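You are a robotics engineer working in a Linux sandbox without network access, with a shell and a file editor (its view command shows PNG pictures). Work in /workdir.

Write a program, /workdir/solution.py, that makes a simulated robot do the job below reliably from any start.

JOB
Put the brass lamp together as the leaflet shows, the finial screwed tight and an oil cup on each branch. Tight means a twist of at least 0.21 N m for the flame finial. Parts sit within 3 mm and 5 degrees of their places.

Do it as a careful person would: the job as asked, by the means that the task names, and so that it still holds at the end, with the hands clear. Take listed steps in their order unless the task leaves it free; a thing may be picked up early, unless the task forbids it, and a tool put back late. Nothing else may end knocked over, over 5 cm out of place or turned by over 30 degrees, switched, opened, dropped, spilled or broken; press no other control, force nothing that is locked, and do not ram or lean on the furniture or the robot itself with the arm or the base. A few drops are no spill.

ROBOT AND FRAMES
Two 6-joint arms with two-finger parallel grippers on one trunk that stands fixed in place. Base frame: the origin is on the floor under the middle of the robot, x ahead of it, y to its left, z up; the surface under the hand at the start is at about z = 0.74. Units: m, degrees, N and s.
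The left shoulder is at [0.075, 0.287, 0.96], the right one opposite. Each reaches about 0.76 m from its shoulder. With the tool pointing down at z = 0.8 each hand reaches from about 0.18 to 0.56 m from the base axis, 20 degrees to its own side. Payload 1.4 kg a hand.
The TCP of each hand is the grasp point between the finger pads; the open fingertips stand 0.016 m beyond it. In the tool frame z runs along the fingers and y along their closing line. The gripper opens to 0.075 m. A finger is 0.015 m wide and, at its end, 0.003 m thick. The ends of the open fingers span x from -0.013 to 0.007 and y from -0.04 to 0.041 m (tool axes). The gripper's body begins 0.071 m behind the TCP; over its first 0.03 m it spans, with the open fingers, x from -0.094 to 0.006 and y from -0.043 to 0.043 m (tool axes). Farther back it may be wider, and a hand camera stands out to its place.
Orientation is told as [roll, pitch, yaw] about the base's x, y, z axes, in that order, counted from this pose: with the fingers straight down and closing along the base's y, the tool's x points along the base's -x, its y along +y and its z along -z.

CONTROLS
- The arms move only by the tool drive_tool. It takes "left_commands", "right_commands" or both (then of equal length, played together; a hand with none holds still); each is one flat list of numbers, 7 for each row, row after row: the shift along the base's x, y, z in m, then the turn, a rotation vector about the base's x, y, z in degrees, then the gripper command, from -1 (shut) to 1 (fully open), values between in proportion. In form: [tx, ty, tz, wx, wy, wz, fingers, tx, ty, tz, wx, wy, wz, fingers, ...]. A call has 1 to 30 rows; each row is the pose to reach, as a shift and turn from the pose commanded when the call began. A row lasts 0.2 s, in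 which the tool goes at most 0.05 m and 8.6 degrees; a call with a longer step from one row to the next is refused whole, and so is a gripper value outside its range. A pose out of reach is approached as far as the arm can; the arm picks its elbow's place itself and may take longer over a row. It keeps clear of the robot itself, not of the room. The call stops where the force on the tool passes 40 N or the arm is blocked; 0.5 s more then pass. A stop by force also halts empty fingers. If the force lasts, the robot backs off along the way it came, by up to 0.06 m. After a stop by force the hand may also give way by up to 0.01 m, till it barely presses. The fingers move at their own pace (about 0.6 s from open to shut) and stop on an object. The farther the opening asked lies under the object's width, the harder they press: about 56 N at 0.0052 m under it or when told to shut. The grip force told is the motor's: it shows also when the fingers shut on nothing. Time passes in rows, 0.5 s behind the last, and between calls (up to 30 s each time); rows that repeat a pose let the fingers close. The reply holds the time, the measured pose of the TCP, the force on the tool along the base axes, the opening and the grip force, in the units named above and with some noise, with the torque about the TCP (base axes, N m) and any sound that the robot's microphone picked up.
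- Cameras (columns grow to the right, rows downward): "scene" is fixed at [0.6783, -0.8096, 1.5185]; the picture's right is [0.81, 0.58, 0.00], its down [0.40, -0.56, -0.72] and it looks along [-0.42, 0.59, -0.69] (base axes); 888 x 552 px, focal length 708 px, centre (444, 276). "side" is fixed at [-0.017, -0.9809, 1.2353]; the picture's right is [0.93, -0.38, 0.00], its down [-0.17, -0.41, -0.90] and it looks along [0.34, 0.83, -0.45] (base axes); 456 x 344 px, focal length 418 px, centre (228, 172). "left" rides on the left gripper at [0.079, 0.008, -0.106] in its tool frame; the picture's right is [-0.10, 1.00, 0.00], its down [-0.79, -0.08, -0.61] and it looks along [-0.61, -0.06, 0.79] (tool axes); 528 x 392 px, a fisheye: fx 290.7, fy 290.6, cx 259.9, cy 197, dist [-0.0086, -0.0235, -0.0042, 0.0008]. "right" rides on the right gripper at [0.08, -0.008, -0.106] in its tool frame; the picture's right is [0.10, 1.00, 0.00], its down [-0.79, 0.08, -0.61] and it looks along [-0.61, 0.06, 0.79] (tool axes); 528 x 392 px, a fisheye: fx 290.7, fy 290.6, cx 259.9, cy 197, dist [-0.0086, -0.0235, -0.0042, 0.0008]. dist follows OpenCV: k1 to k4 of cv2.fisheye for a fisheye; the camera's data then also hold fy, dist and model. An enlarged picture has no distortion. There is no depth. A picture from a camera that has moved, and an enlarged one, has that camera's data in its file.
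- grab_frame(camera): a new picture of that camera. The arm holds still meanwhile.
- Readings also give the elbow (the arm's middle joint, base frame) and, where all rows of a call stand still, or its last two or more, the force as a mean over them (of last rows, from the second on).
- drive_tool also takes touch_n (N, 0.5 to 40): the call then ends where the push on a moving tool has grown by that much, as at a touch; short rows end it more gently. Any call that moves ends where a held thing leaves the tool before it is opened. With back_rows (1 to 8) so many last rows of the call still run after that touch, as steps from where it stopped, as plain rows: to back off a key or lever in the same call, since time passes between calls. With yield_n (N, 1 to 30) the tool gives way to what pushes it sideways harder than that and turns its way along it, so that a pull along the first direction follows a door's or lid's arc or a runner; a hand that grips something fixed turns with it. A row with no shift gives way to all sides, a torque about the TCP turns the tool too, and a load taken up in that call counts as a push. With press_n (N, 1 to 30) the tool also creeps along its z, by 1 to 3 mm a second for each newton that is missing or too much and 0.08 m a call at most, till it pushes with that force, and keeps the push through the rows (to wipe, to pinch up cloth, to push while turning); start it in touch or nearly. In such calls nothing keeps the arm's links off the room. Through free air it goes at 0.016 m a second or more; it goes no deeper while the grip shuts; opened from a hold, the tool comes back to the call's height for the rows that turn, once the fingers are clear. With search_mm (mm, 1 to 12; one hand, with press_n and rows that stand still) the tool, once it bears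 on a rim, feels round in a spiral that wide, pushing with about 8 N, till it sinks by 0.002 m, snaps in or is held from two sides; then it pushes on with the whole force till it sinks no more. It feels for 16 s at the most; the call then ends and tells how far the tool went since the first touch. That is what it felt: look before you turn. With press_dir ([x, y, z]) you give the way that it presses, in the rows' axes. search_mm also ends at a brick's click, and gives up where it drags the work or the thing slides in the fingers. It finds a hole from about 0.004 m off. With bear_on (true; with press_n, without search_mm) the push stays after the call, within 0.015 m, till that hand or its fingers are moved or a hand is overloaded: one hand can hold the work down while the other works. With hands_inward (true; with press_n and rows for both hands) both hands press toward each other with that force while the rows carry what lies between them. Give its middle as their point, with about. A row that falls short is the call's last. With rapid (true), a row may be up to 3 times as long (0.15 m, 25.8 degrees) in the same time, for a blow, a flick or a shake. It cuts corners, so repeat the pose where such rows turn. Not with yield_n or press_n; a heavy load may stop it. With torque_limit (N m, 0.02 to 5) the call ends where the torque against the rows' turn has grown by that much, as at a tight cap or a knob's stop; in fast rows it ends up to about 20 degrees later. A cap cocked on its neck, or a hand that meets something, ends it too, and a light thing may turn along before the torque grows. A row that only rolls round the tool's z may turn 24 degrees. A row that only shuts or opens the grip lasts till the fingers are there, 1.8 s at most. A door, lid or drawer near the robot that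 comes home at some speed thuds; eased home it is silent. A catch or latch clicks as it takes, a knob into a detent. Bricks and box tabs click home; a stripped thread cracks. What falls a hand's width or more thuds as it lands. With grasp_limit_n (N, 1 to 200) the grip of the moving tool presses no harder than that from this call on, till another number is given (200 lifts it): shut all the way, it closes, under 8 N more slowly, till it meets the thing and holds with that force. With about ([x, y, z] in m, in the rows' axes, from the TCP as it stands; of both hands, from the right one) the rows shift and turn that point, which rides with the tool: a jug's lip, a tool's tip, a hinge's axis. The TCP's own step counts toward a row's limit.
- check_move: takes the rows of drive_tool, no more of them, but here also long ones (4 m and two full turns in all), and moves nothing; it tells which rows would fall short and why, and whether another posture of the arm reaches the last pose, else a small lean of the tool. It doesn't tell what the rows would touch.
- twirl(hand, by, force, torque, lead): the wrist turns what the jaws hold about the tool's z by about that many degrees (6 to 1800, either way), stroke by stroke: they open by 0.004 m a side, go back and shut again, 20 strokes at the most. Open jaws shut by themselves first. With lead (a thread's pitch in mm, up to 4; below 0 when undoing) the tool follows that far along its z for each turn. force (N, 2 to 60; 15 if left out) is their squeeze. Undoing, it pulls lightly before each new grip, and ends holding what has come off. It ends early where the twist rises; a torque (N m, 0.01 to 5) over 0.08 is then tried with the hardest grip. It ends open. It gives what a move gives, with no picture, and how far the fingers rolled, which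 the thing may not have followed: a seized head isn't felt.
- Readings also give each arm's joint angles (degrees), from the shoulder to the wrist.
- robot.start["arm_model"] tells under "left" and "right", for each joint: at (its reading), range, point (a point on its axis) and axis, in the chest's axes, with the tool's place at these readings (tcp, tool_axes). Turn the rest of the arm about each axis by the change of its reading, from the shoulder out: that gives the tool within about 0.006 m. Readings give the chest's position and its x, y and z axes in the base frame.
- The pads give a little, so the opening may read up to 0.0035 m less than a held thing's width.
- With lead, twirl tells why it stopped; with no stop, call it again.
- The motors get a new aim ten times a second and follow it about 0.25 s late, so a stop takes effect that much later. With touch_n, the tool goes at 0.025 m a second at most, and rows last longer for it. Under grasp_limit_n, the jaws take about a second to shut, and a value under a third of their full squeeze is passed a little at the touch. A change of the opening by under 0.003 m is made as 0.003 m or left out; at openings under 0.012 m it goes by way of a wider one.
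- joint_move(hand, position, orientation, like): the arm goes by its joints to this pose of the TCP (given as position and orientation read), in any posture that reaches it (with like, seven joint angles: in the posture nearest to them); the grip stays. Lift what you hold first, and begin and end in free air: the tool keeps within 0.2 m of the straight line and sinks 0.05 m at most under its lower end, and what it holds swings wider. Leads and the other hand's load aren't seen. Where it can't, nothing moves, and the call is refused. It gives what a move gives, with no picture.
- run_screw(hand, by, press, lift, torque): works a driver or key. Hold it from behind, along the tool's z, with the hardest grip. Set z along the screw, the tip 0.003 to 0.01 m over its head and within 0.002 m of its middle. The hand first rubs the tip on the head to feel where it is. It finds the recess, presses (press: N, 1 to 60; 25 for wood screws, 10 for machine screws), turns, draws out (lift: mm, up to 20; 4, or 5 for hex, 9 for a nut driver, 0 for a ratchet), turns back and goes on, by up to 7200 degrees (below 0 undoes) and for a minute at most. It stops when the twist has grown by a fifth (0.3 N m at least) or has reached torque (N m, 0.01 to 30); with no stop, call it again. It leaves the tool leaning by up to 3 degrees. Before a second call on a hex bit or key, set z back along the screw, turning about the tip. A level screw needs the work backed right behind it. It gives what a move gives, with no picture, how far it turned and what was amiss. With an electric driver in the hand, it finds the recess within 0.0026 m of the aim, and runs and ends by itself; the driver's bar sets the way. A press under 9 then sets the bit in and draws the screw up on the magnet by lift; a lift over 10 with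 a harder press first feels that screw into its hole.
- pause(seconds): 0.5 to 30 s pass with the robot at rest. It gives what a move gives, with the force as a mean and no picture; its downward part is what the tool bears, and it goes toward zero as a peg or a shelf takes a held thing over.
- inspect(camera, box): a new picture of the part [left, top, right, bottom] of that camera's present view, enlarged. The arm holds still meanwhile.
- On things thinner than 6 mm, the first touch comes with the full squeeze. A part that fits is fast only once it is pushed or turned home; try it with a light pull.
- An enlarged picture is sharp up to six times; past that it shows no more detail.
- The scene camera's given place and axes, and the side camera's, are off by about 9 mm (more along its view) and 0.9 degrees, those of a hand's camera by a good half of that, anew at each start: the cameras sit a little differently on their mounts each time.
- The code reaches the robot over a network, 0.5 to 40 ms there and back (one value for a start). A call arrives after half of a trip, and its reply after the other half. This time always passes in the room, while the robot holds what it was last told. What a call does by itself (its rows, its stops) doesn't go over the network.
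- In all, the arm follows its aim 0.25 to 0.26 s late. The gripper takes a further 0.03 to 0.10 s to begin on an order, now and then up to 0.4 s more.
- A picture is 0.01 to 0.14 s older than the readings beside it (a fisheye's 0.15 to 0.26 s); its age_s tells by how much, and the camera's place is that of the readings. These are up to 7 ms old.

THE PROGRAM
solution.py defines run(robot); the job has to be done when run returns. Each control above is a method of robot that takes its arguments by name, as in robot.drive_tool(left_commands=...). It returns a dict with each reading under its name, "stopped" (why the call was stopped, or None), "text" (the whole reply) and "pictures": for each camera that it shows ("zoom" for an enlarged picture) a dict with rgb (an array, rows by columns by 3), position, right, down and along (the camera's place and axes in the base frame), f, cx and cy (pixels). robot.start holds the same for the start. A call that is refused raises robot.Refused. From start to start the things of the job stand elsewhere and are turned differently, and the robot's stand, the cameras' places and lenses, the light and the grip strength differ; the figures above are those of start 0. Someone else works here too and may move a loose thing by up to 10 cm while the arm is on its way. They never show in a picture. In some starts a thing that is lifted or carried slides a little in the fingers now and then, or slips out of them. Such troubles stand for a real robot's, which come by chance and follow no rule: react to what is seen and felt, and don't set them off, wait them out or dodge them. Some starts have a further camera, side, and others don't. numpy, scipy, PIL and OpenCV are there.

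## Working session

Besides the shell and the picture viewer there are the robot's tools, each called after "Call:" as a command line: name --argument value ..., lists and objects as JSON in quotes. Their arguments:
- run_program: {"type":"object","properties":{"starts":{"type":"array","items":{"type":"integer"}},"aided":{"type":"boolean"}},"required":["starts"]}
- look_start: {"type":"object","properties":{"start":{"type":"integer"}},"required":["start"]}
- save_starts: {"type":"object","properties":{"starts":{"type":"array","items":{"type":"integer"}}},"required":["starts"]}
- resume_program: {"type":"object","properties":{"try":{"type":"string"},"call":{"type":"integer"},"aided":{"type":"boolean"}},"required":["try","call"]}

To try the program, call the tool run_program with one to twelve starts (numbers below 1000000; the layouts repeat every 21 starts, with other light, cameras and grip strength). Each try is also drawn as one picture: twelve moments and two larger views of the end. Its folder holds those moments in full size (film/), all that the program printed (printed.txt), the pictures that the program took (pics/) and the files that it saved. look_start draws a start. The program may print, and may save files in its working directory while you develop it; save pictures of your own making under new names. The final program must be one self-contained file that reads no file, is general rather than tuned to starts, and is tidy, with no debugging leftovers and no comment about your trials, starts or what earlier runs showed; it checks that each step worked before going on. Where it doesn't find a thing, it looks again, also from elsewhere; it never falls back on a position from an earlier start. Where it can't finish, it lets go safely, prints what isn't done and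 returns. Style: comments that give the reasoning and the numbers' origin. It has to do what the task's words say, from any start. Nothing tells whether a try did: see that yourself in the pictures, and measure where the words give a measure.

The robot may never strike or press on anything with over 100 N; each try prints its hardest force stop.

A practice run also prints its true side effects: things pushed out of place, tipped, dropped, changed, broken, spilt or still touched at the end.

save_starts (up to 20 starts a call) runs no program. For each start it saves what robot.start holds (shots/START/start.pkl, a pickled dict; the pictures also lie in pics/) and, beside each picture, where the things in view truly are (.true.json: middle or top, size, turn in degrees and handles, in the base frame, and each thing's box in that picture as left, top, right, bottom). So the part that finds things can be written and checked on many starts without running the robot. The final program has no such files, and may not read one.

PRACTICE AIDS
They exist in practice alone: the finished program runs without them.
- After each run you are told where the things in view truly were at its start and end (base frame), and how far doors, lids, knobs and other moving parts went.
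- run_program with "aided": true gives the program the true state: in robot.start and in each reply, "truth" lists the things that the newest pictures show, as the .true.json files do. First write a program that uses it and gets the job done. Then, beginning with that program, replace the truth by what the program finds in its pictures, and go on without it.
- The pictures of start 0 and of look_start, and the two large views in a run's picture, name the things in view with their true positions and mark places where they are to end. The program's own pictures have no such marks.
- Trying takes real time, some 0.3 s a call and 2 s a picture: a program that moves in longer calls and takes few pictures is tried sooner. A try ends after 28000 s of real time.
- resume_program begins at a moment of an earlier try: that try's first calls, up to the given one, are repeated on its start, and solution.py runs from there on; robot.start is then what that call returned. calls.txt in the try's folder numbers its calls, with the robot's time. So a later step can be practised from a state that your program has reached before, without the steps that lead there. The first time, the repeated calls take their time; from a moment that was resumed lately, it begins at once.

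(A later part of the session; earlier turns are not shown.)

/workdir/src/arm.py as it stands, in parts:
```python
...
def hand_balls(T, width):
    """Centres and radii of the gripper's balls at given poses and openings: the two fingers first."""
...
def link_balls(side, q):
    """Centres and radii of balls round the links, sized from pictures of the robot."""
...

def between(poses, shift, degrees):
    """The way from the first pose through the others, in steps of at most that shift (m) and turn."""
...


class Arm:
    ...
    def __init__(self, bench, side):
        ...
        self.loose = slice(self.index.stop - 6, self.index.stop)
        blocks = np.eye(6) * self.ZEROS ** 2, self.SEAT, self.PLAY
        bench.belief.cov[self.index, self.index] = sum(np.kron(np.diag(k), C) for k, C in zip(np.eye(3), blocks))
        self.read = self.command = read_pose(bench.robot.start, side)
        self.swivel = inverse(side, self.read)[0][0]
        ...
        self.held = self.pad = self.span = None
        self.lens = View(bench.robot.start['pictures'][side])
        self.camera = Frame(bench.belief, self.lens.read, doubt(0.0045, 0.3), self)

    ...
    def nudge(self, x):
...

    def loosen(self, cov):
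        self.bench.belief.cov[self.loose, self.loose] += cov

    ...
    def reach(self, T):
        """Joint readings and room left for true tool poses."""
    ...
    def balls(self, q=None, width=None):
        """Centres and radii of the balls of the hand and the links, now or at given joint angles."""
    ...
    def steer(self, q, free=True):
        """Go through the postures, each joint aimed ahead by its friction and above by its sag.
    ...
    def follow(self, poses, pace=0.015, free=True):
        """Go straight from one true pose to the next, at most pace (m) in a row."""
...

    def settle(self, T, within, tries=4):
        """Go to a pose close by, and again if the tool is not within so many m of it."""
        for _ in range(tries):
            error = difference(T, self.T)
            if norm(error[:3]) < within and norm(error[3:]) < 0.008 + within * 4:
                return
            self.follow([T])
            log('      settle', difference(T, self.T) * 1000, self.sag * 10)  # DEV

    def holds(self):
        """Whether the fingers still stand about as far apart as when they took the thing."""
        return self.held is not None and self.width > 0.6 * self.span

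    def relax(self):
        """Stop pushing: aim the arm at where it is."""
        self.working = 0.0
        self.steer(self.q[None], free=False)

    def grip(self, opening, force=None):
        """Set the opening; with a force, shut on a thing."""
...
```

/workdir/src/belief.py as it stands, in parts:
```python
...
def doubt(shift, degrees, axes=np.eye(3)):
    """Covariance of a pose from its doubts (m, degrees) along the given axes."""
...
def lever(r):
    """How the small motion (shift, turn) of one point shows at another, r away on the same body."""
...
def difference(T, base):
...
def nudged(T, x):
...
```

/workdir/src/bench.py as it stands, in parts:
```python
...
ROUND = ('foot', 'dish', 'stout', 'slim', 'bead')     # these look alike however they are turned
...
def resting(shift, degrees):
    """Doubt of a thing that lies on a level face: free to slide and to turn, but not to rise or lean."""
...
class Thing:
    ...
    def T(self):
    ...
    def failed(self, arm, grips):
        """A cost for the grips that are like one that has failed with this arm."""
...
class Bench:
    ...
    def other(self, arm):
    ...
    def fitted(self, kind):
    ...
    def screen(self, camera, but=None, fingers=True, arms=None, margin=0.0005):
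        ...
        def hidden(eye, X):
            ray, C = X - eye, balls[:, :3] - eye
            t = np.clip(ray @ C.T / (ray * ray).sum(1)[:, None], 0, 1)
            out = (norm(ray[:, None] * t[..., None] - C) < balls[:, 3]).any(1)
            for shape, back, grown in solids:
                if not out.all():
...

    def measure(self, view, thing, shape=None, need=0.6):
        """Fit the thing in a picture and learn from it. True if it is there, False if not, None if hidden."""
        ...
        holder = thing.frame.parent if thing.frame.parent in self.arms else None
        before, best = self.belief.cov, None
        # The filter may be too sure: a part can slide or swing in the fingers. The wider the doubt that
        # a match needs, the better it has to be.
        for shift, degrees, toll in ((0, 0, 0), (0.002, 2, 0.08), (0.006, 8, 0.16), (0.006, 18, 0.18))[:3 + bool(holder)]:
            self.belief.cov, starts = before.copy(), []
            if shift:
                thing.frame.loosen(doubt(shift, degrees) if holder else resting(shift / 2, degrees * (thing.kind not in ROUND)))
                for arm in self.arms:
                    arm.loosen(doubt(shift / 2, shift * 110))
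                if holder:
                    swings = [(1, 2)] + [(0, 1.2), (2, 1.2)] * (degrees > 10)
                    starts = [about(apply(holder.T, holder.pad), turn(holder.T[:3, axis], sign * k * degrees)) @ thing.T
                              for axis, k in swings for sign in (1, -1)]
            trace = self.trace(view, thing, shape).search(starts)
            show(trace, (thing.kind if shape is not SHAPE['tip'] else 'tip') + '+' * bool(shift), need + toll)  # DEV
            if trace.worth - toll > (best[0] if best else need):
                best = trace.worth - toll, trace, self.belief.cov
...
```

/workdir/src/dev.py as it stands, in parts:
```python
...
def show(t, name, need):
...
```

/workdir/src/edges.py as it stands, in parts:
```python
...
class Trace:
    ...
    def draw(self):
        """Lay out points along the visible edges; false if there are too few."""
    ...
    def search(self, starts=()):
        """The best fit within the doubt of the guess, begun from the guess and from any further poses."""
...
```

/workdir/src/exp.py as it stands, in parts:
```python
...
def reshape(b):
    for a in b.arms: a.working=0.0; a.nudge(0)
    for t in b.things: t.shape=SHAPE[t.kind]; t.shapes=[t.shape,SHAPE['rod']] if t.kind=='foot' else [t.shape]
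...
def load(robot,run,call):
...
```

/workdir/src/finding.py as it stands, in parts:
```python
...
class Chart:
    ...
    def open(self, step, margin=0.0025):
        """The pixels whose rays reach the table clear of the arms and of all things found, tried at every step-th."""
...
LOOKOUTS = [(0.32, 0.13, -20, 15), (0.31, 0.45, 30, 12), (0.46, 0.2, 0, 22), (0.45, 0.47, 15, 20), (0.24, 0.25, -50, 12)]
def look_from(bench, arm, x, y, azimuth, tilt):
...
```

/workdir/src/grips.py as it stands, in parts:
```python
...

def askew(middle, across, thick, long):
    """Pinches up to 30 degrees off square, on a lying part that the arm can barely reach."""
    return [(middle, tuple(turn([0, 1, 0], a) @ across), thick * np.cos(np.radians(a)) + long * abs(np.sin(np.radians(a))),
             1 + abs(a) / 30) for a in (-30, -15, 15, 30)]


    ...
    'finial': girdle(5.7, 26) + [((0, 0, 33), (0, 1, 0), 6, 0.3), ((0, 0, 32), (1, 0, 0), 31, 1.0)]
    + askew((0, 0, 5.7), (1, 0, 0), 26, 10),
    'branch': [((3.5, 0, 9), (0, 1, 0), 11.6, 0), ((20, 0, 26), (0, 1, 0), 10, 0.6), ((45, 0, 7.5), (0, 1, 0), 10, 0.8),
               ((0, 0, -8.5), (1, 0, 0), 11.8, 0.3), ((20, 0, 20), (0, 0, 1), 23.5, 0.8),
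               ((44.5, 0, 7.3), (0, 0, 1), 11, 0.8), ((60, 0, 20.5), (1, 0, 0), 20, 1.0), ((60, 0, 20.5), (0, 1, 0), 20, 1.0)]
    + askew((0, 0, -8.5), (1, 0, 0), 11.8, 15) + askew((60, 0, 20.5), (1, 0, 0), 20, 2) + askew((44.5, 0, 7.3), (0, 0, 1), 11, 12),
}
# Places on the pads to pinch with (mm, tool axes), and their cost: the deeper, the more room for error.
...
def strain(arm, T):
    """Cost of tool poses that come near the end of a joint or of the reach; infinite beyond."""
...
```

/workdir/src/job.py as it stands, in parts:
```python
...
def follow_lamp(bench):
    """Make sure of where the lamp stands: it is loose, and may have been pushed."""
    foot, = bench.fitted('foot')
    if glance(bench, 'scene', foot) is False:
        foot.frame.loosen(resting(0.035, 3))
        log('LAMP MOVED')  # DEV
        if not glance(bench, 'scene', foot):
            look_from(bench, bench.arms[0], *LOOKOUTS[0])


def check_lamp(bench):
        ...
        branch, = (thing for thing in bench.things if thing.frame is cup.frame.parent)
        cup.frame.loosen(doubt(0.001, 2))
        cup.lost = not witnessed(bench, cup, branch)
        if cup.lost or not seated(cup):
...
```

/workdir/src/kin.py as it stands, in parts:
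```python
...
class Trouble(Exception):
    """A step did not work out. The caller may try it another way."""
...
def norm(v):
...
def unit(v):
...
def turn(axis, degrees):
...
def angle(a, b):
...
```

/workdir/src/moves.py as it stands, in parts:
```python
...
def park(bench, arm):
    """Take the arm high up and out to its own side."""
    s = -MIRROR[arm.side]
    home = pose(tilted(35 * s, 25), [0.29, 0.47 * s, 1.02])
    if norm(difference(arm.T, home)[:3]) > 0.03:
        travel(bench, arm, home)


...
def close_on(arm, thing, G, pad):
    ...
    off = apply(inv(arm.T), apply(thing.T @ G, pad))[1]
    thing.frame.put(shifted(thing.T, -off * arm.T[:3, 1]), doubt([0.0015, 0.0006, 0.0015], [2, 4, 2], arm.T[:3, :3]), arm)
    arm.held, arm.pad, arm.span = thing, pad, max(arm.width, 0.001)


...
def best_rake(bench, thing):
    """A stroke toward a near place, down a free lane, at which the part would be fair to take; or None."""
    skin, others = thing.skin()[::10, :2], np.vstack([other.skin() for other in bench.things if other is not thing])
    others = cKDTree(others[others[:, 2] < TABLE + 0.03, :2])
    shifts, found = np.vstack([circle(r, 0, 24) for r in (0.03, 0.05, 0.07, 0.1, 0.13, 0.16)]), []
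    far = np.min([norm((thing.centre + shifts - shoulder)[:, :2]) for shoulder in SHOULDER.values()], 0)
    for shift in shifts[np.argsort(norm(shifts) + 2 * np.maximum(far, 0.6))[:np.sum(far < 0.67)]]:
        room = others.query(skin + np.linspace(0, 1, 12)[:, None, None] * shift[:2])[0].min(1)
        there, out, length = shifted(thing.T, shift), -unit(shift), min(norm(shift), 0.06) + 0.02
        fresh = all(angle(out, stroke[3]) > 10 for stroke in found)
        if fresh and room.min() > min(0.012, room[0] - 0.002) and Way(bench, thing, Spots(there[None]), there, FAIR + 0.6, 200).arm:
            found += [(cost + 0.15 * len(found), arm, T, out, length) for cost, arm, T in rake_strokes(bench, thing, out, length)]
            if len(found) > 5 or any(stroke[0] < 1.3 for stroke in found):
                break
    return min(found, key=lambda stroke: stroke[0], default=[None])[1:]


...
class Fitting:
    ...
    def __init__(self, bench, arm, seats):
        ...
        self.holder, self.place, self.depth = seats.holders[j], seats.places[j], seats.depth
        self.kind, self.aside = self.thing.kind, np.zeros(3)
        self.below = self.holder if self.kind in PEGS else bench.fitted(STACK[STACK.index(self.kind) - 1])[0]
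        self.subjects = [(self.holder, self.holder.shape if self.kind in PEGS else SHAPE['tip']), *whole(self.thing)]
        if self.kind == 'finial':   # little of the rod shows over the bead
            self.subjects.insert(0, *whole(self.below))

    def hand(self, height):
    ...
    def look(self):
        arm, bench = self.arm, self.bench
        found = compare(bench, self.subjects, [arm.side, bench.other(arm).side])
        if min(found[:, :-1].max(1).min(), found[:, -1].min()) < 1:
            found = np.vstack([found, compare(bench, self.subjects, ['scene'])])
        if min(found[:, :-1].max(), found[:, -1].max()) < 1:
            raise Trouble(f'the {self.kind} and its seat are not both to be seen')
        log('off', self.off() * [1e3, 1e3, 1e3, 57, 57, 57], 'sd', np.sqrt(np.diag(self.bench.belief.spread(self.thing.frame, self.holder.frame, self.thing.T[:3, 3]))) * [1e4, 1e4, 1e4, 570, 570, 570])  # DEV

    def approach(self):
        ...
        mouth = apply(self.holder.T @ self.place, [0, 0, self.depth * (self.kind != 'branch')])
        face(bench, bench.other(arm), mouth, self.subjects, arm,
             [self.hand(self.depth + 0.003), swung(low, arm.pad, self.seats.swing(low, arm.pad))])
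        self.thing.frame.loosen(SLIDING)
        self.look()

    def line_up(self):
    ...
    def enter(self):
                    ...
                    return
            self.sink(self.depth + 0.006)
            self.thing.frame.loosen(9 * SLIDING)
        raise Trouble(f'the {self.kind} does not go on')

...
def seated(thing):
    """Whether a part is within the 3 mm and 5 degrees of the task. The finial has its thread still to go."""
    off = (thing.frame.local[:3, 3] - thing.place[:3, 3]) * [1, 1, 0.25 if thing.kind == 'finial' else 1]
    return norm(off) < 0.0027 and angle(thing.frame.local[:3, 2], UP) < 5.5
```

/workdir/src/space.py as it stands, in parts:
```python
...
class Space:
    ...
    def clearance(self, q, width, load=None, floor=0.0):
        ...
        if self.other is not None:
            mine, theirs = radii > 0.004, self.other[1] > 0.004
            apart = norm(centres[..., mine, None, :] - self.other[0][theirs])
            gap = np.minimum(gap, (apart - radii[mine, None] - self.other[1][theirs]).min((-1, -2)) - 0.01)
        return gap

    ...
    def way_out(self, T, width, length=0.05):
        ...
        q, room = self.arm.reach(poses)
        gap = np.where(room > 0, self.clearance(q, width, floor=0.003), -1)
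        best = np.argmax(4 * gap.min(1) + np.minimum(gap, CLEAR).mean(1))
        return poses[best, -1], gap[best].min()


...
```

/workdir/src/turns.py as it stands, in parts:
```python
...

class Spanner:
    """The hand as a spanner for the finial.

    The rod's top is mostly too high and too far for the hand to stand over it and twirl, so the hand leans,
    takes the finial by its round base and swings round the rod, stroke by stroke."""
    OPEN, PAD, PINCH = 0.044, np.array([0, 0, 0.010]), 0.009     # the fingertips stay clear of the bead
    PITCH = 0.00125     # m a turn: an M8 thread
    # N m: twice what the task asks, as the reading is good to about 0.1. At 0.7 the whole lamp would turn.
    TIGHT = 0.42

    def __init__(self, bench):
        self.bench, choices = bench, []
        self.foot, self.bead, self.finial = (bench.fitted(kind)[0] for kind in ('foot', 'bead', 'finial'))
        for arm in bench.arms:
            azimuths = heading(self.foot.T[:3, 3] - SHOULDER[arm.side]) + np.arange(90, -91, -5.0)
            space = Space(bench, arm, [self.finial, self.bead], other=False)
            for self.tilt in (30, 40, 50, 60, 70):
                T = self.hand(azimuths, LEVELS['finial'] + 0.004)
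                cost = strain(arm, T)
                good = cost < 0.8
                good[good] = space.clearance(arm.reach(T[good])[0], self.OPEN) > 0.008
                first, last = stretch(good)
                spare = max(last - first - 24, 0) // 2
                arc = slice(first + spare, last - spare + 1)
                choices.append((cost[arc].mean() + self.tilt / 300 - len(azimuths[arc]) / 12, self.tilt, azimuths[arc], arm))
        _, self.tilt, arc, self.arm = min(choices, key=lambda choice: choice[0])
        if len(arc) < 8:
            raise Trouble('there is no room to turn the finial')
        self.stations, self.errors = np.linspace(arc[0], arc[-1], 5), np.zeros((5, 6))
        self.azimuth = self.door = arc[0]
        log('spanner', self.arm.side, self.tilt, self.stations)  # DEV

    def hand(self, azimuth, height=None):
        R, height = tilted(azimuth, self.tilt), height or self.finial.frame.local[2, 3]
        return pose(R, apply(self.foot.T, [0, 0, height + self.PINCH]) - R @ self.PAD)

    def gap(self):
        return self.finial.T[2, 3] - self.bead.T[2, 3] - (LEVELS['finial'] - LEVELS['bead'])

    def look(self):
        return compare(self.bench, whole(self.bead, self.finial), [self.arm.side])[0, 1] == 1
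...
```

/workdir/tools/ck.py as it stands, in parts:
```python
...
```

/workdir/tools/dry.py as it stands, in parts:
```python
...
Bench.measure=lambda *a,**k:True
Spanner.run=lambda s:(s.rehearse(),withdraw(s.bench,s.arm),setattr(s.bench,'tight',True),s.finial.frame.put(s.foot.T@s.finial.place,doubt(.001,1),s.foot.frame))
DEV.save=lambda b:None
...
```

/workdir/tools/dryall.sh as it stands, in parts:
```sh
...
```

```bash
cd /workdir; tools/ed <<'E'
sub('grips.py',('''def askew(middle, across, thick, long):
    """Pinches up to 30 degrees off square, on a lying part that the arm can barely reach."""
    return [(middle, tuple(turn([0, 1, 0], a) @ across), thick * np.cos(np.radians(a)) + long * abs(np.sin(np.radians(a))),
             1 + abs(a) / 30) for a in (-30, -15, 15, 30)]
''','''def slant(x, z, degrees, width, cost):
    """A pinch within the plane y = 0, which is level while a branch or the finial lies on its side."""
    return (x, 0, z), tuple(turn([0, -1, 0], degrees)[:, 0]), width, cost
'''),
("""    + askew((0, 0, 5.7), (1, 0, 0), 26, 10),""","""    + [slant(0, 5.7, degrees, 27.6, 1 + abs(degrees) / 30) for degrees in (-30, -15, 15, 30)],"""),
("""               ((0, 0, -8.5), (1, 0, 0), 11.8, 0.3), ((20, 0, 20), (0, 0, 1), 23.5, 0.8),
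               ((44.5, 0, 7.3), (0, 0, 1), 11, 0.8), ((60, 0, 20.5), (1, 0, 0), 20, 1.0), ((60, 0, 20.5), (0, 1, 0), 20, 1.0)]
    + askew((0, 0, -8.5), (1, 0, 0), 11.8, 15) + askew((60, 0, 20.5), (1, 0, 0), 20, 2) + askew((44.5, 0, 7.3), (0, 0, 1), 11, 12),
""","""               ((60, 0, 20.5), (0, 1, 0), 20, 1.0), slant(0, -8.5, 0, 11.8, 0.3), slant(60, 20.5, 0, 20, 1.0),
               slant(60, 20.5, 13, 20, 1.6), slant(60, 20.5, -13, 20, 1.6), slant(8, 19.3, -33, 11.4, 0.8),
               slant(12.4, 24.4, -60, 12.8, 0.7), slant(20.4, 25, 83, 12.7, 0.7), slant(24.9, 24.4, 60, 13.2, 0.7),
               slant(31.4, 17.1, 30, 10, 0.8), slant(38.3, 9.5, 60, 12.9, 0.7), slant(44, 8.3, 88, 12, 0.8)],
"""))
sub('arm.py',('''    def settle(self, T, within, tries=4):
        """Go to a pose close by, and again if the tool is not within so many m of it."""
        for _ in range(tries):
            error = difference(T, self.T)
            if norm(error[:3]) < within and norm(error[3:]) < 0.008 + within * 4:
                return
            self.follow([T])
''','''    def settle(self, T, within, tries=4):
        """Go to a pose close by, and again if the tool is not within so many m of it.

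        A tool that stays well off touches something: what it falls short by is then no sag to be learned."""
        sag, misses = self.sag.copy(), [np.inf]
        for _ in range(tries):
            error = difference(T, self.T)
            if norm(error[:3]) < within and norm(error[3:]) < 0.008 + within * 4:
                return
            self.follow([T])
            misses.append(norm(difference(T, self.T)[:3]))
            if misses[-1] > max(0.003, 0.75 * misses[-2]):
                self.sag = sag
                log('      blocked', difference(T, self.T) * 1000, self.force)  # DEV
                return
'''),
('''    def relax(self):''','''    def slipped(self, cov):
        """Allow for the held part having moved round the pinch."""
        J = lever(self.held.T[:3, 3] - apply(self.T, self.pad))
        self.held.frame.loosen(J @ cov @ J.T)

    def relax(self):'''),
('''        blocks = np.eye(6) * self.ZEROS ** 2, self.SEAT, self.PLAY
        bench.belief.cov[self.index, self.index] = sum(np.kron(np.diag(k), C) for k, C in zip(np.eye(3), blocks))
''','''        self.mistrust(1)
'''),
('''    def loosen(self, cov):''','''    def mistrust(self, share):
        """Add a share of the doubt that there is about the arm's errors at the start."""
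        blocks = np.eye(6) * self.ZEROS ** 2, self.SEAT, self.PLAY
        self.bench.belief.cov[self.index, self.index] += share * sum(np.kron(np.diag(k), C) for k, C in zip(np.eye(3), blocks))

    def loosen(self, cov):'''))
sub('space.py',("""            mine, theirs = radii > 0.004, self.other[1] > 0.004
            apart = norm(centres[..., mine, None, :] - self.other[0][theirs])
            gap = np.minimum(gap, (apart - radii[mine, None] - self.other[1][theirs]).min((-1, -2)) - 0.01)
""","""            mine, theirs = ((r > 0.006) | (np.arange(len(r)) % 6 == 0) for r in (radii, self.other[1]))
            apart = norm(centres[..., mine, None, :] - self.other[0][theirs])
            gap = np.minimum(gap, (apart - radii[mine, None] - self.other[1][theirs]).min((-1, -2)) - 0.015)
"""),
("""        gap = np.where(room > 0, self.clearance(q, width, floor=0.003), -1)
        best = np.argmax(4 * gap.min(1) + np.minimum(gap, CLEAR).mean(1))
        return poses[best, -1], gap[best].min()
""","""        usable = np.minimum.accumulate(room, 1) > min(self.arm.reach(T)[1], 0) - 0.5
        gap = np.where(usable, self.clearance(q, width, floor=0.003), -0.001)
        best = np.argmax(4 * gap.min(1) + np.minimum(gap, CLEAR).mean(1) + 0.01 * usable.mean(1))
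        return [T, *poses[best]][usable[best].sum()], gap[best].min()
"""))
sub('bench.py',('''        before, best = self.belief.cov, None
        # The filter may be too sure: a part can slide or swing in the fingers. The wider the doubt that
        # a match needs, the better it has to be.
        for shift, degrees, toll in ((0, 0, 0), (0.002, 2, 0.08), (0.006, 8, 0.16), (0.006, 18, 0.18))[:3 + bool(holder)]:
            self.belief.cov, starts = before.copy(), []
            if shift:
                thing.frame.loosen(doubt(shift, degrees) if holder else resting(shift / 2, degrees * (thing.kind not in ROUND)))
                for arm in self.arms:
                    arm.loosen(doubt(shift / 2, shift * 110))
                if holder:
                    swings = [(1, 2)] + [(0, 1.2), (2, 1.2)] * (degrees > 10)
                    starts = [about(apply(holder.T, holder.pad), turn(holder.T[:3, axis], sign * k * degrees)) @ thing.T
                              for axis, k in swings for sign in (1, -1)]
            trace = self.trace(view, thing, shape).search(starts)
            show(trace, (thing.kind if shape is not SHAPE['tip'] else 'tip') + '+' * bool(shift), need + toll)  # DEV
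''','''        before, best, nearest, draw = self.belief.cov, None, trace, np.random.default_rng(0)
        # The filter may be too sure: the lamp can shift, and a part can slide or swing in the fingers. The
        # wider the doubt that a match needs, the better it has to be.
        levels = [(0, 0, 0), (0.002, 2, 0.08), (0.006, 8, 0.16)] + [(0.006, 20, 0.17)] * 2 * bool(holder)
        for level, (shift, degrees, toll) in enumerate(levels):
            self.belief.cov, starts = before.copy(), []
            self.waver(thing, shift, degrees)
            if holder and shift:
                swings = draw.normal(0, np.radians(degrees) * np.array([0.6, 1.2, 0.6]), (level + 1, 3)) @ holder.T[:3, :3].T
                starts = [about(apply(holder.T, holder.pad), R) @ nearest.T for R in rot(np.vstack([swings, -swings]))]
            trace = self.trace(view, thing, shape).search(starts)
            nearest = max(nearest, trace, key=lambda fit: fit.quality)
            show(trace, (thing.kind if shape is not SHAPE['tip'] else 'tip') + '+' * bool(shift), need + toll)  # DEV
'''),
('''    def measure(self,''','''    def waver(self, thing, shift, degrees):
        """Add doubt to the hands and to a thing: it may move in the fingers, or turn and shift with what carries it."""
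        for arm in self.arms:
            arm.loosen(doubt(shift / 2, shift * 110))
            if arm.held is thing:
                return arm.slipped(doubt(shift * 0.7, degrees))
        for part in self.things:
            if part is thing or part.kind == 'ring' and thing.kind in PEGS and thing.frame.parent:
                part.frame.loosen(resting(0, degrees * (part.kind not in ROUND)))
        root = thing.frame
        while root.parent:
            root = root.parent
        root.loosen(resting(shift / 2, 0))

    def measure(self,'''))
E
grep -n "SLIDING" src/*.py | cut -c1-140
```

```text
src/moves.py:79:SLIDING = doubt(0.0005, 1)      # how far a part commonly creeps in the fingers on its way
src/moves.py:144:    thing.frame.loosen(SLIDING)
src/moves.py:282:        self.thing.frame.loosen(SLIDING)
src/moves.py:291:            self.thing.frame.loosen(SLIDING / 9)
src/moves.py:326:                self.thing.frame.loosen(SLIDING)
src/moves.py:331:            self.thing.frame.loosen(9 * SLIDING)
```

```bash
cd /workdir; tools/ed <<'E'
sub('bench.py',("""            if arm.held is thing:
                return arm.slipped(doubt(shift * 0.7, degrees))
""","""        if thing.frame.parent in self.arms:
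            return thing.frame.parent.slipped(doubt(shift * 0.7, degrees))
"""))
sub('moves.py',("""    thing.frame.put(shifted(thing.T, -off * arm.T[:3, 1]), doubt([0.0015, 0.0006, 0.0015], [2, 4, 2], arm.T[:3, :3]), arm)
    arm.held, arm.pad, arm.span = thing, pad, max(arm.width, 0.001)
""","""    thing.frame.put(shifted(thing.T, -off * arm.T[:3, 1]), doubt(0, 0), arm)
    arm.held, arm.pad, arm.span = thing, pad, max(arm.width, 0.001)
    arm.slipped(doubt([0.0015, 0.0008, 0.0015], [2.5, 4, 2.5], arm.T[:3, :3]))
"""),
("""    thing.frame.loosen(SLIDING)
    glance(bench, arm.side, thing)""","""    arm.slipped(SLIDING)
    glance(bench, arm.side, thing)"""),
('''        self.subjects = [(self.holder, self.holder.shape if self.kind in PEGS else SHAPE['tip']), *whole(self.thing)]
        if self.kind == 'finial':   # little of the rod shows over the bead
            self.subjects.insert(0, *whole(self.below))
''','''        self.subjects = [*whole(self.thing), (self.holder, self.holder.shape if self.kind in PEGS else SHAPE['tip'])]
        if self.kind == 'finial':   # little of the rod shows over the bead
            self.subjects.insert(0, *whole(self.below))
        self.cameras = [arm.side, bench.other(arm).side]
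'''),
('''        arm, bench = self.arm, self.bench
        found = compare(bench, self.subjects, [arm.side, bench.other(arm).side])
        if min(found[:, :-1].max(1).min(), found[:, -1].min()) < 1:
            found = np.vstack([found, compare(bench, self.subjects, ['scene'])])
        if min(found[:, :-1].max(), found[:, -1].max()) < 1:
            raise Trouble(f'the {self.kind} and its seat are not both to be seen')
''','''        """Measure the part against its seat. If no camera finds both, the hands may not be where they seem."""
        bench, mine = self.bench, np.array([thing is self.thing for thing, _ in self.subjects])
        for again in (False, True):
            found = compare(bench, self.subjects, self.cameras)
            if min(found[:, mine].min(), found[:, ~mine].max(1).min()) < 1:
                found = np.vstack([found, compare(bench, self.subjects, ['scene'])])
            part, seat = found[:, mine].max(1), found[:, ~mine].max(1)
            if np.minimum(part, seat).max() == 1 or again and found.min() == 0 and part.any() and seat.any():
                break
            if again:
                raise Trouble(f'the {self.kind} and its seat are not both to be seen')
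            log('NO PAIR', found.ravel())  # DEV
            for arm in bench.arms:
                arm.mistrust(0.2)
'''),
('''        face(bench, bench.other(arm), mouth, self.subjects, arm,
             [self.hand(self.depth + 0.003), swung(low, arm.pad, self.seats.swing(low, arm.pad))])
        self.thing.frame.loosen(SLIDING)
        self.look()
''','''        face(bench, bench.other(arm), mouth, self.subjects + whole(self.below) * self.threads, arm,
             [self.hand(self.depth + 0.003), swung(low, arm.pad, self.seats.swing(low, arm.pad))])
        self.take_bearings(SLIDING)

    def take_bearings(self, sliding):
        """The rod looks much the same at any height, so the cameras first find the part that is on it."""
        self.arm.slipped(sliding)
        if self.threads:
            compare(self.bench, whole(self.below), self.cameras)
        self.look()
'''),
("self.kind, self.aside = self.thing.kind, np.zeros(3)","self.kind, self.aside = self.thing.kind, np.zeros(3)\n        self.threads = self.kind in STACK[:-1]      # whether it goes down the rod"),
("            self.thing.frame.loosen(SLIDING / 9)","            self.arm.slipped(SLIDING / 9)"),
("                self.thing.frame.loosen(SLIDING)\n","                self.arm.slipped(SLIDING)\n"),
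("""            self.sink(self.depth + 0.006)
            self.thing.frame.loosen(9 * SLIDING)
""","""            self.sink(max(self.depth, self.off()[2]) + 0.006)
            for arm in self.bench.arms:
                arm.mistrust(0.05)
            self.take_bearings(9 * SLIDING)
"""),
('''    """Whether a part is within the 3 mm and 5 degrees of the task. The finial has its thread still to go."""
    off = (thing.frame.local[:3, 3] - thing.place[:3, 3]) * [1, 1, 0.25 if thing.kind == 'finial' else 1]
    return norm(off) < 0.0027 and angle(thing.frame.local[:3, 2], UP) < 5.5
''','''    """Whether a part is within the 3 mm and 5 degrees of the task. The finial has its thread still to go.

    Sideways a part that is down has no play to speak of, so some error of sight is allowed for there."""
    off = (thing.frame.local[:3, 3] - thing.place[:3, 3]) * [0.6, 0.6, 0.25 if thing.kind == 'finial' else 1]
    return norm(off) < 0.0027 and angle(thing.frame.local[:3, 2], UP) < 5.5
'''),
('''    """A stroke toward a near place, down a free lane, at which the part would be fair to take; or None."""''',
'''    """A stroke down a free lane, toward a place at which the part would be better to take; or None."""'''),
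('''    shifts, found = np.vstack([circle(r, 0, 24) for r in (0.03, 0.05, 0.07, 0.1, 0.13, 0.16)]), []
    far = np.min([norm((thing.centre + shifts - shoulder)[:, :2]) for shoulder in SHOULDER.values()], 0)
    for shift in shifts[np.argsort(norm(shifts) + 2 * np.maximum(far, 0.6))[:np.sum(far < 0.67)]]:
        room = others.query(skin + np.linspace(0, 1, 12)[:, None, None] * shift[:2])[0].min(1)
        there, out, length = shifted(thing.T, shift), -unit(shift), min(norm(shift), 0.06) + 0.02
        fresh = all(angle(out, stroke[3]) > 10 for stroke in found)
        if fresh and room.min() > min(0.012, room[0] - 0.002) and Way(bench, thing, Spots(there[None]), there, FAIR + 0.6, 200).arm:
            found += [(cost + 0.15 * len(found), arm, T, out, length) for cost, arm, T in rake_strokes(bench, thing, out, length)]
            if len(found) > 5 or any(stroke[0] < 1.3 for stroke in found):
                break
    return min(found, key=lambda stroke: stroke[0], default=[None])[1:]
''','''    lengths, lanes, best = np.arange(0, 0.165, 0.01), [], (np.inf,)
    for out in circle(1, 0, 24):
        shifts = -np.outer(lengths, out)
        room = others.query(skin + shifts[:, None, :2])[0].min(1)
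        far = np.min([norm((thing.centre + shifts - shoulder)[:, :2]) for shoulder in SHOULDER.values()], 0)
        free = np.flatnonzero((np.minimum.accumulate(room) > min(0.012, room[0] - 0.002)) & (far < far[0] - 0.015))
        ends = [(Way(bench, thing, Spots(there[None]), there, 6, 200).cost / 3 + 8 * lengths[k] + 10 * max(far[k] - 0.6, 0), lengths[k])
                for k in free[::-5] for there in [shifted(thing.T, shifts[k])]]
        lanes += [(*min(ends), out)] if ends else []
    for worth, length, out in sorted(lanes, key=lambda lane: lane[0]):
        if worth + 0.8 < best[0]:
            for cost, arm, T in rake_strokes(bench, thing, out, min(length, 0.06) + 0.02):
                best = min(best, (worth + cost, arm, T, out, min(length, 0.06) + 0.02), key=lambda stroke: stroke[0])
    return best[1:]
'''))
sub('job.py',('''    """Make sure of where the lamp stands: it is loose, and may have been pushed."""
    foot, = bench.fitted('foot')
    if glance(bench, 'scene', foot) is False:
        foot.frame.loosen(resting(0.035, 3))
        log('LAMP MOVED')  # DEV
        if not glance(bench, 'scene', foot):
            look_from(bench, bench.arms[0], *LOOKOUTS[0])
''','''    """After a mishap, make sure of where the lamp stands: it is loose, and may have been pushed or turned."""
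    foot, = bench.fitted('foot')
    marks = [foot, *bench.fitted('bowl'), *bench.fitted('dish')]
    for arm in bench.arms:
        arm.mistrust(0.05)
    foot.frame.loosen(resting(0.004, 0))
    for camera in ('scene', *SIDES):
        if camera in SIDES:
            face(bench, bench.arms[SIDES.index(camera)], foot.centre, whole(foot))
        found = [glance(bench, camera, thing) for thing in marks]
        if False in found and True not in found:
            foot.frame.loosen(resting(0.03, 0))
            log('LAMP MOVED')  # DEV
            found = [glance(bench, camera, thing) for thing in marks]
        if True in found:
            break
    for ring in bench.fitted('ring'):
        ring.frame.loosen(resting(0, 5))
        compare(bench, whole(ring, *bench.fitted('branch')), [camera])
'''),
("""        cup.frame.loosen(doubt(0.001, 2))
""","""        for thing in (cup, branch):
            thing.frame.loosen(doubt(0.0007, 1.5))
"""))
E
grep -n "def glance" -A4 src/moves.py | head -3; cd tools; python3 pp.py 028_start77 300 3 1200 1201 1239
```

```text
14:def glance(bench, camera, thing, need=0.6):
15-    """Measure a thing in an enlarged picture: true if it is there, false if not, None if it is out of sight."""
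16-    reach = 3 * np.sqrt(np.trace(bench.belief.spread(thing.frame, bench.cameras[camera], thing.centre)[:3, :3]))
```

View /workdir/v/p.png

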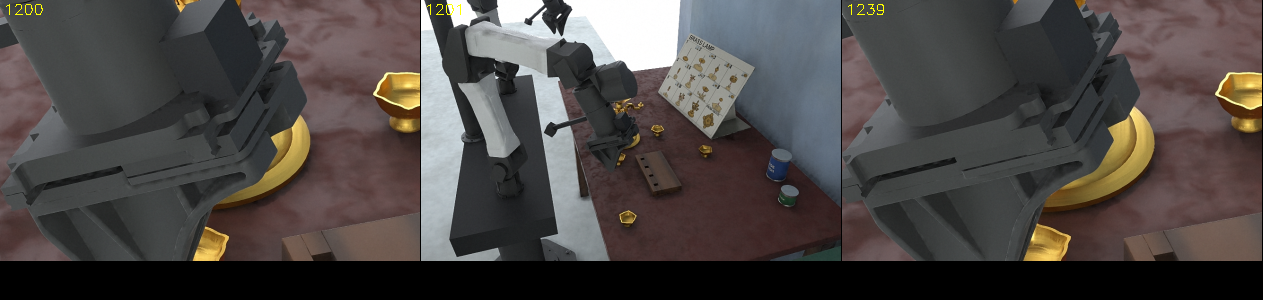

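```bash
cd /workdir/tools; cat > t17.py <<'E'
from ck import *
import json
cams=np.array([json.load(open(f'/workdir/shots/{s}/pics/000_scene.json'))['position'] for s in range(40)]); print(cams.min(0),cams.max(0)); print(np.round(cams[:20]*100).astype(int).tolist())
X=np.array([(x,y,TABLE+z) for x in np.arange(.33,.72,.03) for y in np.arange(-.45,.46,.03) for z in ((0,) if abs(y)>.12 or abs(x-.48)>.08 else (0,.03,.06,.09,.12,.15,.18,.21))])
H=[(.29,.47,1.02,35,25),(.2,.55,1.02,60,25),(.08,.58,1.02,88,25),(.3,.3,1.02,0,25),(.3,.47,1.2,35,60),(.12,.6,1.2,80,60),(.33,.3,1.25,0,70),(.25,.52,1.3,50,85),(.05,.6,1.3,90,85)]
for side in SIDES:
  s=-MIRROR[side]; M=[]
  for x,y,z,az,t in H:
    T=pose(tilted(az*s,t),[x,y*s,z]); q,room=inverse(side,T); a,b=hand_balls(T,.05); c,d=link_balls(side,q); C,r=np.vstack([a,c]),np.r_[b,d]
    sh=[]
    for eye in cams:
        ray,D=X-eye,C-eye; u=np.clip(ray@D.T/(ray*ray).sum(1)[:,None],0,1); sh.append((norm(ray[:,None]*u[...,None]-D)<r+.005).any(1).mean())
    M.append(sh); print(side,(x,y,z,az,t),q.round(),'room %.0f mean %.2f max %.2f'%(room,np.mean(sh),max(sh)))
  print('best of all',np.min(M,0).mean(),np.min(M,0).max())
E
python3 t17.py
```

```text
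[-0.2 -1.4  1.4] [0.9 1.4 2. ]
[[68, -81, 152], [71, 58, 172], [-18, 135, 183], [14, -85, 145], [89, -72, 142], [7, -136, 176], [-3, -108, 156], [53, -96, 162], [7, 103, 163], [77, -74, 160], [72, -77, 151], [56, -64, 165], [71, 69, 157], [52, -85, 154], [32, -65, 156], [2, 83, 143], [71, -82, 160], [32, 79, 144], [85, -83, 181], [10, 37, 175]]
left (0.29, 0.47, 1.02, 35, 25) [-37. -10. 105.  60.  89.  -1.] room 28 mean 0.10 max 0.73
left (0.2, 0.55, 1.02, 60, 25) [-61. -10. 105.  59.  90.  -1.] room 29 mean 0.08 max 0.89
left (0.08, 0.58, 1.02, 88, 25) [-86. -11. 106.  60.  91.   2.] room 28 mean 0.02 max 0.33
left (0.3, 0.3, 1.02, 0, 25) [ -0. -20. 113.  62.  90.  -0.] room 26 mean 0.07 max 0.52
left (0.3, 0.47, 1.2, 35, 60) [-36. -24.  89.  55.  90.  -0.] room 33 mean 0.04 max 0.43
left (0.12, 0.6, 1.2, 80, 60) [-78. -22.  88.  54.  92.   1.] room 34 mean 0.05 max 0.72
left (0.33, 0.3, 1.25, 0, 70) [ -0. -30.  87.  53.  90.  -0.] room 35 mean 0.01 max 0.17
left (0.25, 0.52, 1.3, 50, 85) [-48. -32.  90.  37.  92.   0.] room 51 mean 0.02 max 0.21
left (0.05, 0.6, 1.3, 90, 85) [-94. -31.  90.  36.  86.  -0.] room 52 mean 0.01 max 0.26
best of all 0.00032942898975109813 0.008784773060029283
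right (0.29, 0.47, 1.02, 35, 25) [-37. -10. 105.  60.  89.  -1.] room 28 mean 0.06 max 0.78
right (0.2, 0.55, 1.02, 60, 25) [-61. -10. 105.  59.  90.  -1.] room 29 mean 0.03 max 0.72
right (0.08, 0.58, 1.02, 88, 25) [-86. -11. 106.  60.  91.   2.] room 28 mean 0.00 max 0.05
right (0.3, 0.3, 1.02, 0, 25) [  0. -20. 113.  62.  90.   0.] room 26 mean 0.05 max 0.63
right (0.3, 0.47, 1.2, 35, 60) [-36. -24.  89.  55.  90.  -0.] room 33 mean 0.04 max 0.77
right (0.12, 0.6, 1.2, 80, 60) [-78. -22.  88.  54.  92.   1.] room 34 mean 0.00 max 0.15
right (0.33, 0.3, 1.25, 0, 70) [  0. -30.  87.  53.  90.   0.] room 35 mean 0.01 max 0.40
right (0.25, 0.52, 1.3, 50, 85) [-48. -32.  90.  37.  92.   0.] room 51 mean 0.02 max 0.54
right (0.05, 0.6, 1.3, 90, 85) [-94. -31.  90.  36.  86.  -0.] room 52 mean 0.00 max 0.00
best of all 0.0 0.0
```

```bash
cd /workdir; tools/ed <<'E'
sub('arm.py',('''def between(''','''def shaded(eye, X, centres, radii):
    """Which of the points the balls hide from the eye."""
    ray, C = X - eye, centres - eye
    t = np.clip(ray @ C.T / (ray * ray).sum(1)[:, None], 0, 1)
    return (norm(ray[:, None] * t[..., None] - C) < radii).any(1)


def home_for(side, eye):
    """A place to wait at, over the rod's height and out to the arm's own side, that hides little from the eye."""
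    s, homes = -MIRROR[side], []
    work = np.array([(x, y, TABLE + z) for x in np.arange(0.33, 0.72, 0.04) for y in np.arange(-0.45, 0.46, 0.04)
                     for z in np.arange(0, 0.01 + 0.2 * (np.hypot(x - 0.48, y) < 0.1), 0.03)])
    for x, y, z, azimuth, tilt in ((0.29, 0.47, 1.02, 35, 25), (0.3, 0.47, 1.2, 35, 60), (0.08, 0.58, 1.02, 88, 25),
                                   (0.25, 0.52, 1.3, 50, 85)):
        T = pose(tilted(azimuth * s, tilt), [x, y * s, z])
        hidden = shaded(eye, work, *hand_balls(T, 0.075)) | shaded(eye, work, *link_balls(side, inverse(side, T)[0]))
        homes.append((hidden.mean() + 0.015 * len(homes), T))
    return min(homes, key=lambda home: home[0])[1]


def between('''),
("        self.lens = View(","        self.home = home_for(side, np.array(bench.robot.start['pictures']['scene']['position']))\n        self.lens = View("))
sub('bench.py',("""            ray, C = X - eye, balls[:, :3] - eye
            t = np.clip(ray @ C.T / (ray * ray).sum(1)[:, None], 0, 1)
            out = (norm(ray[:, None] * t[..., None] - C) < balls[:, 3]).any(1)
""","""            out = shaded(eye, X, balls[:, :3], balls[:, 3])
"""))
sub('moves.py',('''    """Take the arm high up and out to its own side."""
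    s = -MIRROR[arm.side]
    home = pose(tilted(35 * s, 25), [0.29, 0.47 * s, 1.02])
    if norm(difference(arm.T, home)[:3]) > 0.03:
        travel(bench, arm, home)
''','''    if norm(difference(arm.T, arm.home)[:3]) > 0.03:
        travel(bench, arm, arm.home)
'''))
sub('exp.py',("a.working=0.0; a.nudge(0)","a.working=0.0; a.nudge(0); a.home=home_for(a.side,b.cameras['scene'].T[:3,3])"))
s=open('turns.py').read()
i=s.index('class Spanner:')
open('turns.py','w').write(s[:i]+'''class Spanner:
    """The hand as a spanner for the finial.

    The rod's top is mostly too high and too far for the hand to stand over it and twirl, so the hand leans,
    takes the finial by its round base and swings round the rod, stroke by stroke."""
    OPEN, PAD, PINCH = 0.044, np.array([0, 0, 0.0095]), 0.009     # the fingertips stay clear of the bead
    PITCH = 0.00125     # m a turn: an M8 thread
    # N m, as a mean of three readings that each scatter by 0.04; the task asks for 0.21. A weak grip begins
    # to slide at about the lower figure, and at twice the higher one the whole lamp would turn.
    FIRM, TIGHT = 0.29, 0.36

    def __init__(self, bench):
        self.bench, choices = bench, []
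        self.foot, self.bead, self.finial = (bench.fitted(kind)[0] for kind in ('foot', 'bead', 'finial'))
        for arm in bench.arms:
            azimuths = heading(self.foot.T[:3, 3] - SHOULDER[arm.side]) + np.arange(90, -91, -5.0)
            space = Space(bench, arm, [self.finial, self.bead], other=False)
            for self.tilt in (30, 40, 50, 60, 70):
                T = self.hand(azimuths, LEVELS['finial'] + 0.004)
                cost = strain(arm, T)
                good = cost < 0.8
                good[good] = space.clearance(arm.reach(T[good])[0], self.OPEN) > 0.008
                first, last = stretch(good)
                spare = max(last - first - 24, 0) // 2
                arc, middle = slice(first + spare, last - spare + 1), T[(first + last) // 2]
                cost = 1.5 * cost[arc].mean() + self.tilt / 300 - len(azimuths[arc]) / 12 + self.foot.failed(arm, middle[None])[0]
                choices += [(cost, self.tilt, azimuths[arc], arm, middle)] * (len(azimuths[arc]) > 7)
        if not choices:
            raise Trouble('there is no room to turn the finial')
        _, self.tilt, arc, self.arm, middle = min(choices, key=lambda choice: choice[0])
        self.foot.failures.append((self.arm, middle))
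        self.stations, self.errors = np.linspace(arc[0], arc[-1], 5), np.zeros((5, 6))
        self.azimuth = self.door = arc[0]
        log('spanner', self.arm.side, self.tilt, self.stations)  # DEV

    def hand(self, azimuth, height=None):
        R, height = tilted(azimuth, self.tilt), height or self.finial.frame.local[2, 3]
        return pose(R, apply(self.foot.T, [0, 0, height + self.PINCH]) - R @ self.PAD)

    def gap(self):
        return self.finial.T[2, 3] - self.bead.T[2, 3] - (LEVELS['finial'] - LEVELS['bead'])

    def look(self):
        return compare(self.bench, whole(self.bead, self.finial), [self.arm.side])[0, 1] == 1

    def rehearse(self):
        """Go once round the arc with open fingers, and note at each station how the arm's reading errs."""
        bench, arm = self.bench, self.arm
        park(bench, bench.other(arm))
        arm.grip(self.OPEN)
        poses = self.hand(self.stations)
        ways = [Space(bench, arm).way_out(T, self.OPEN) for T in poses]
        door = np.argmax([min(room, 0.005) + 0.1 * norm(difference(end, poses[k])[:3]) + 0.0001 * k for k, (end, room) in enumerate(ways)])
        at = self.door = self.stations[door]
        outer = ways[door][0]
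        travel(bench, arm, outer)
        self.look()
        arm.follow([nudged(self.hand(at), 0.35 * difference(outer, self.hand(at)))])
        if not self.look() and not witnessed(bench, self.finial, self.bead):
            self.finial.fitted, self.finial.lost = False, True
            raise Trouble('the finial is not on the rod')
        if norm(difference(arm.T, self.hand(at))[:3]) > 0.06:
            raise Trouble('the hand does not see the finial')
        for k in range(4, -1, -1):
            arm.follow(self.hand(np.linspace(at, self.stations[k], int(abs(at - self.stations[k]) / 8) + 2)))
            at = self.stations[k]
            self.look()
            self.errors[k] = difference(arm.read, arm.T)

    def swing(self, end, free):
        azimuths = np.linspace(self.azimuth, end, int(abs(end - self.azimuth) / 6) + 2)[1:]
        errors = np.array([np.interp(-azimuths, -self.stations, e) for e in self.errors.T]).T
        self.arm.steer(inverse(self.arm.side, np.array([*map(nudged, self.hand(azimuths), errors)]))[0], free)
        self.azimuth = end

    def follow_up(self, turned):
        """See how far the finial has gone with a stroke: all the way, or less where the fingers slid."""
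        start, frame = self.finial.T, self.finial.frame
        self.foot.frame.loosen(resting(0.0005, 0))
        for share in (1, 0.75, 0.5, 0.25, 0):
            T = pose(turn(UP, -share * turned + heading(start[:3, 0])), start[:3, 3] - UP * self.PITCH * share * turned / 360)
            frame.put(T, doubt([0.0003, 0.0003, 0.0005], [0.5, 0.5, 12]), self.foot.frame)
            if self.look():
                log('   stroke', turned, share, self.gap() * 1000, heading(self.finial.T[:3, 0]))  # DEV
                return True
        frame.put(start, doubt([0.0003, 0.0003, 0.001], [0.5, 0.5, 45]), self.foot.frame)
        return False

    def tighten(self, idle):
        """One stroke in short steps with the hardest grip. True if it ends with the finial tight."""
        arm, twists = self.arm, [0.0, 0.0]
        for end in np.arange(self.azimuth - 5, self.stations[-1] - 1, -5):
            self.swing(end, False)
            twists.append(arm.twist - idle)
            log('      twist', end, twists[-1], arm.force)  # DEV
            means = np.convolve(twists, np.ones(3) / 3, 'valid')
            if means[-1] > self.TIGHT or means[-1] < means.max() > self.FIRM:
                return True
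            arm.working = max(means[-1], 0)
        return False

    def run(self):
        """Run the finial down in a light grip that would slide if it bound, and tighten it in short steps."""
        arm, first, last, idle, unseen = self.arm, self.stations[0], self.stations[-1], [0.0], 0
        self.rehearse()
        for _ in range(4500 // int(first - last)):
            start, near = first, self.gap() < 0.0016 or idle[-1] > np.median(idle) + 0.15
            if near:
                # The flame is wider than the base: begin where the fingers shut beside it, not on its edges.
                starts = np.arange(first, last + 20, -5)
                start = starts[np.argmax(np.abs(wrapped(starts - heading(self.finial.T[:3, 0]), 180)) < 40)]
                self.swing(start, True)
            DEV.width = 0.026  # DEV
            arm.grip(0.0, 200 if near else 12)
            if arm.width < 0.015:
                raise Trouble('the fingers missed the finial')
            tight = near and self.tighten(np.clip(np.median(idle), 0, 0.15))
            if not near:
                self.swing(last, False)
                idle.append(arm.twist)
            turned = start - self.azimuth
            self.bench.tight = tight and self.gap() < 0.003
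            arm.relax()
            arm.grip(self.OPEN)
            self.swing(self.door if tight else first, True)
            unseen = 0 if self.follow_up(turned) else unseen + 1
            if tight:
                withdraw(self.bench, arm)
                if not self.bench.tight:
                    raise Trouble('the finial binds before it is down')
                return
            if unseen > 1:
                raise Trouble('the finial is not to be seen between the fingers')
        raise Trouble('the finial does not get tight')
''')
E
python3 tools/build.py; sed -i 's/^Spanner.run=lambda s:(s.rehearse(),/Spanner.run=lambda s:(s.rehearse(),/' tools/dry.py; time tools/dryall.sh 18 2 3 10 | cut -c1-330
```

```text
2771 lines; longest 302
2 37s 394 ok R(cu 0.0) R(br 0.0) rake R(br 0.0) R(br 0.0) di0.9 st0.4 ri0.9 sl0.3 br2.4 br2.5 br3.1@-40 fork br2.5 br3.3@-100 fork br2.4 bo0.3 be1.2 fi1.7 cu0.2 cu0.2 cu0.4 cu3.2 R(cu 0.5) cu0.5
3 81s 359 ok R(br 0.0) di0.8 st0.5 ri0.9 sl0.3 br1.1 br2.8 R(br 1.0) R(br 1.0) R(br 1.0) br3.5@120 fork br2.5 br4.0@80 R(br 1.0) fork br3.2 R(br 1.0) bo0.3 be1.1 fi3.4 R(fi 1.0) fi1.0 cu0.2 cu0.2 cu0.4 cu1.1
10 358s 230 LEFT fitting a branch R(br 0.0) rake R(br 0.0) R(di 0.0) R(br 0.0) [the branch is out of] R(br 0.0) [the branch is out of] R(br 0.0) [the branch is out of] R(br 0.0) [the branch is out of] R(br 0.0) [the branch is out of] R(br 0.0) [the branch is out of] R(br 0.0) rake R(br 0.0) rake di0.8 st0.4 ri0.9 sl0.3 br0.8 br2
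18 323s 291 LEFT fitting a branch R(br 0.0) rake R(br 0.0) rake R(br 0.0) rake R(br 0.0) rake R(br 0.0) rake R(br 0.0) R(br 0.0) R(br 0.0) R(br 0.0) rake R(br 0.0) rake R(br 0.0) R(br 0.0) R(br 0.0) rake R(br 0.0) rake di0.8 st0.3 ri0.9 sl0.4 br1.4 br3.5@-60 R(br 1.1) R(br 1.1) br1.1 br3.8@120 R(br 1.1) R(br 1.1) fork br2.8 R(br
real	8m0.788s
user	13m7.773s
sys	0m11.739s
```

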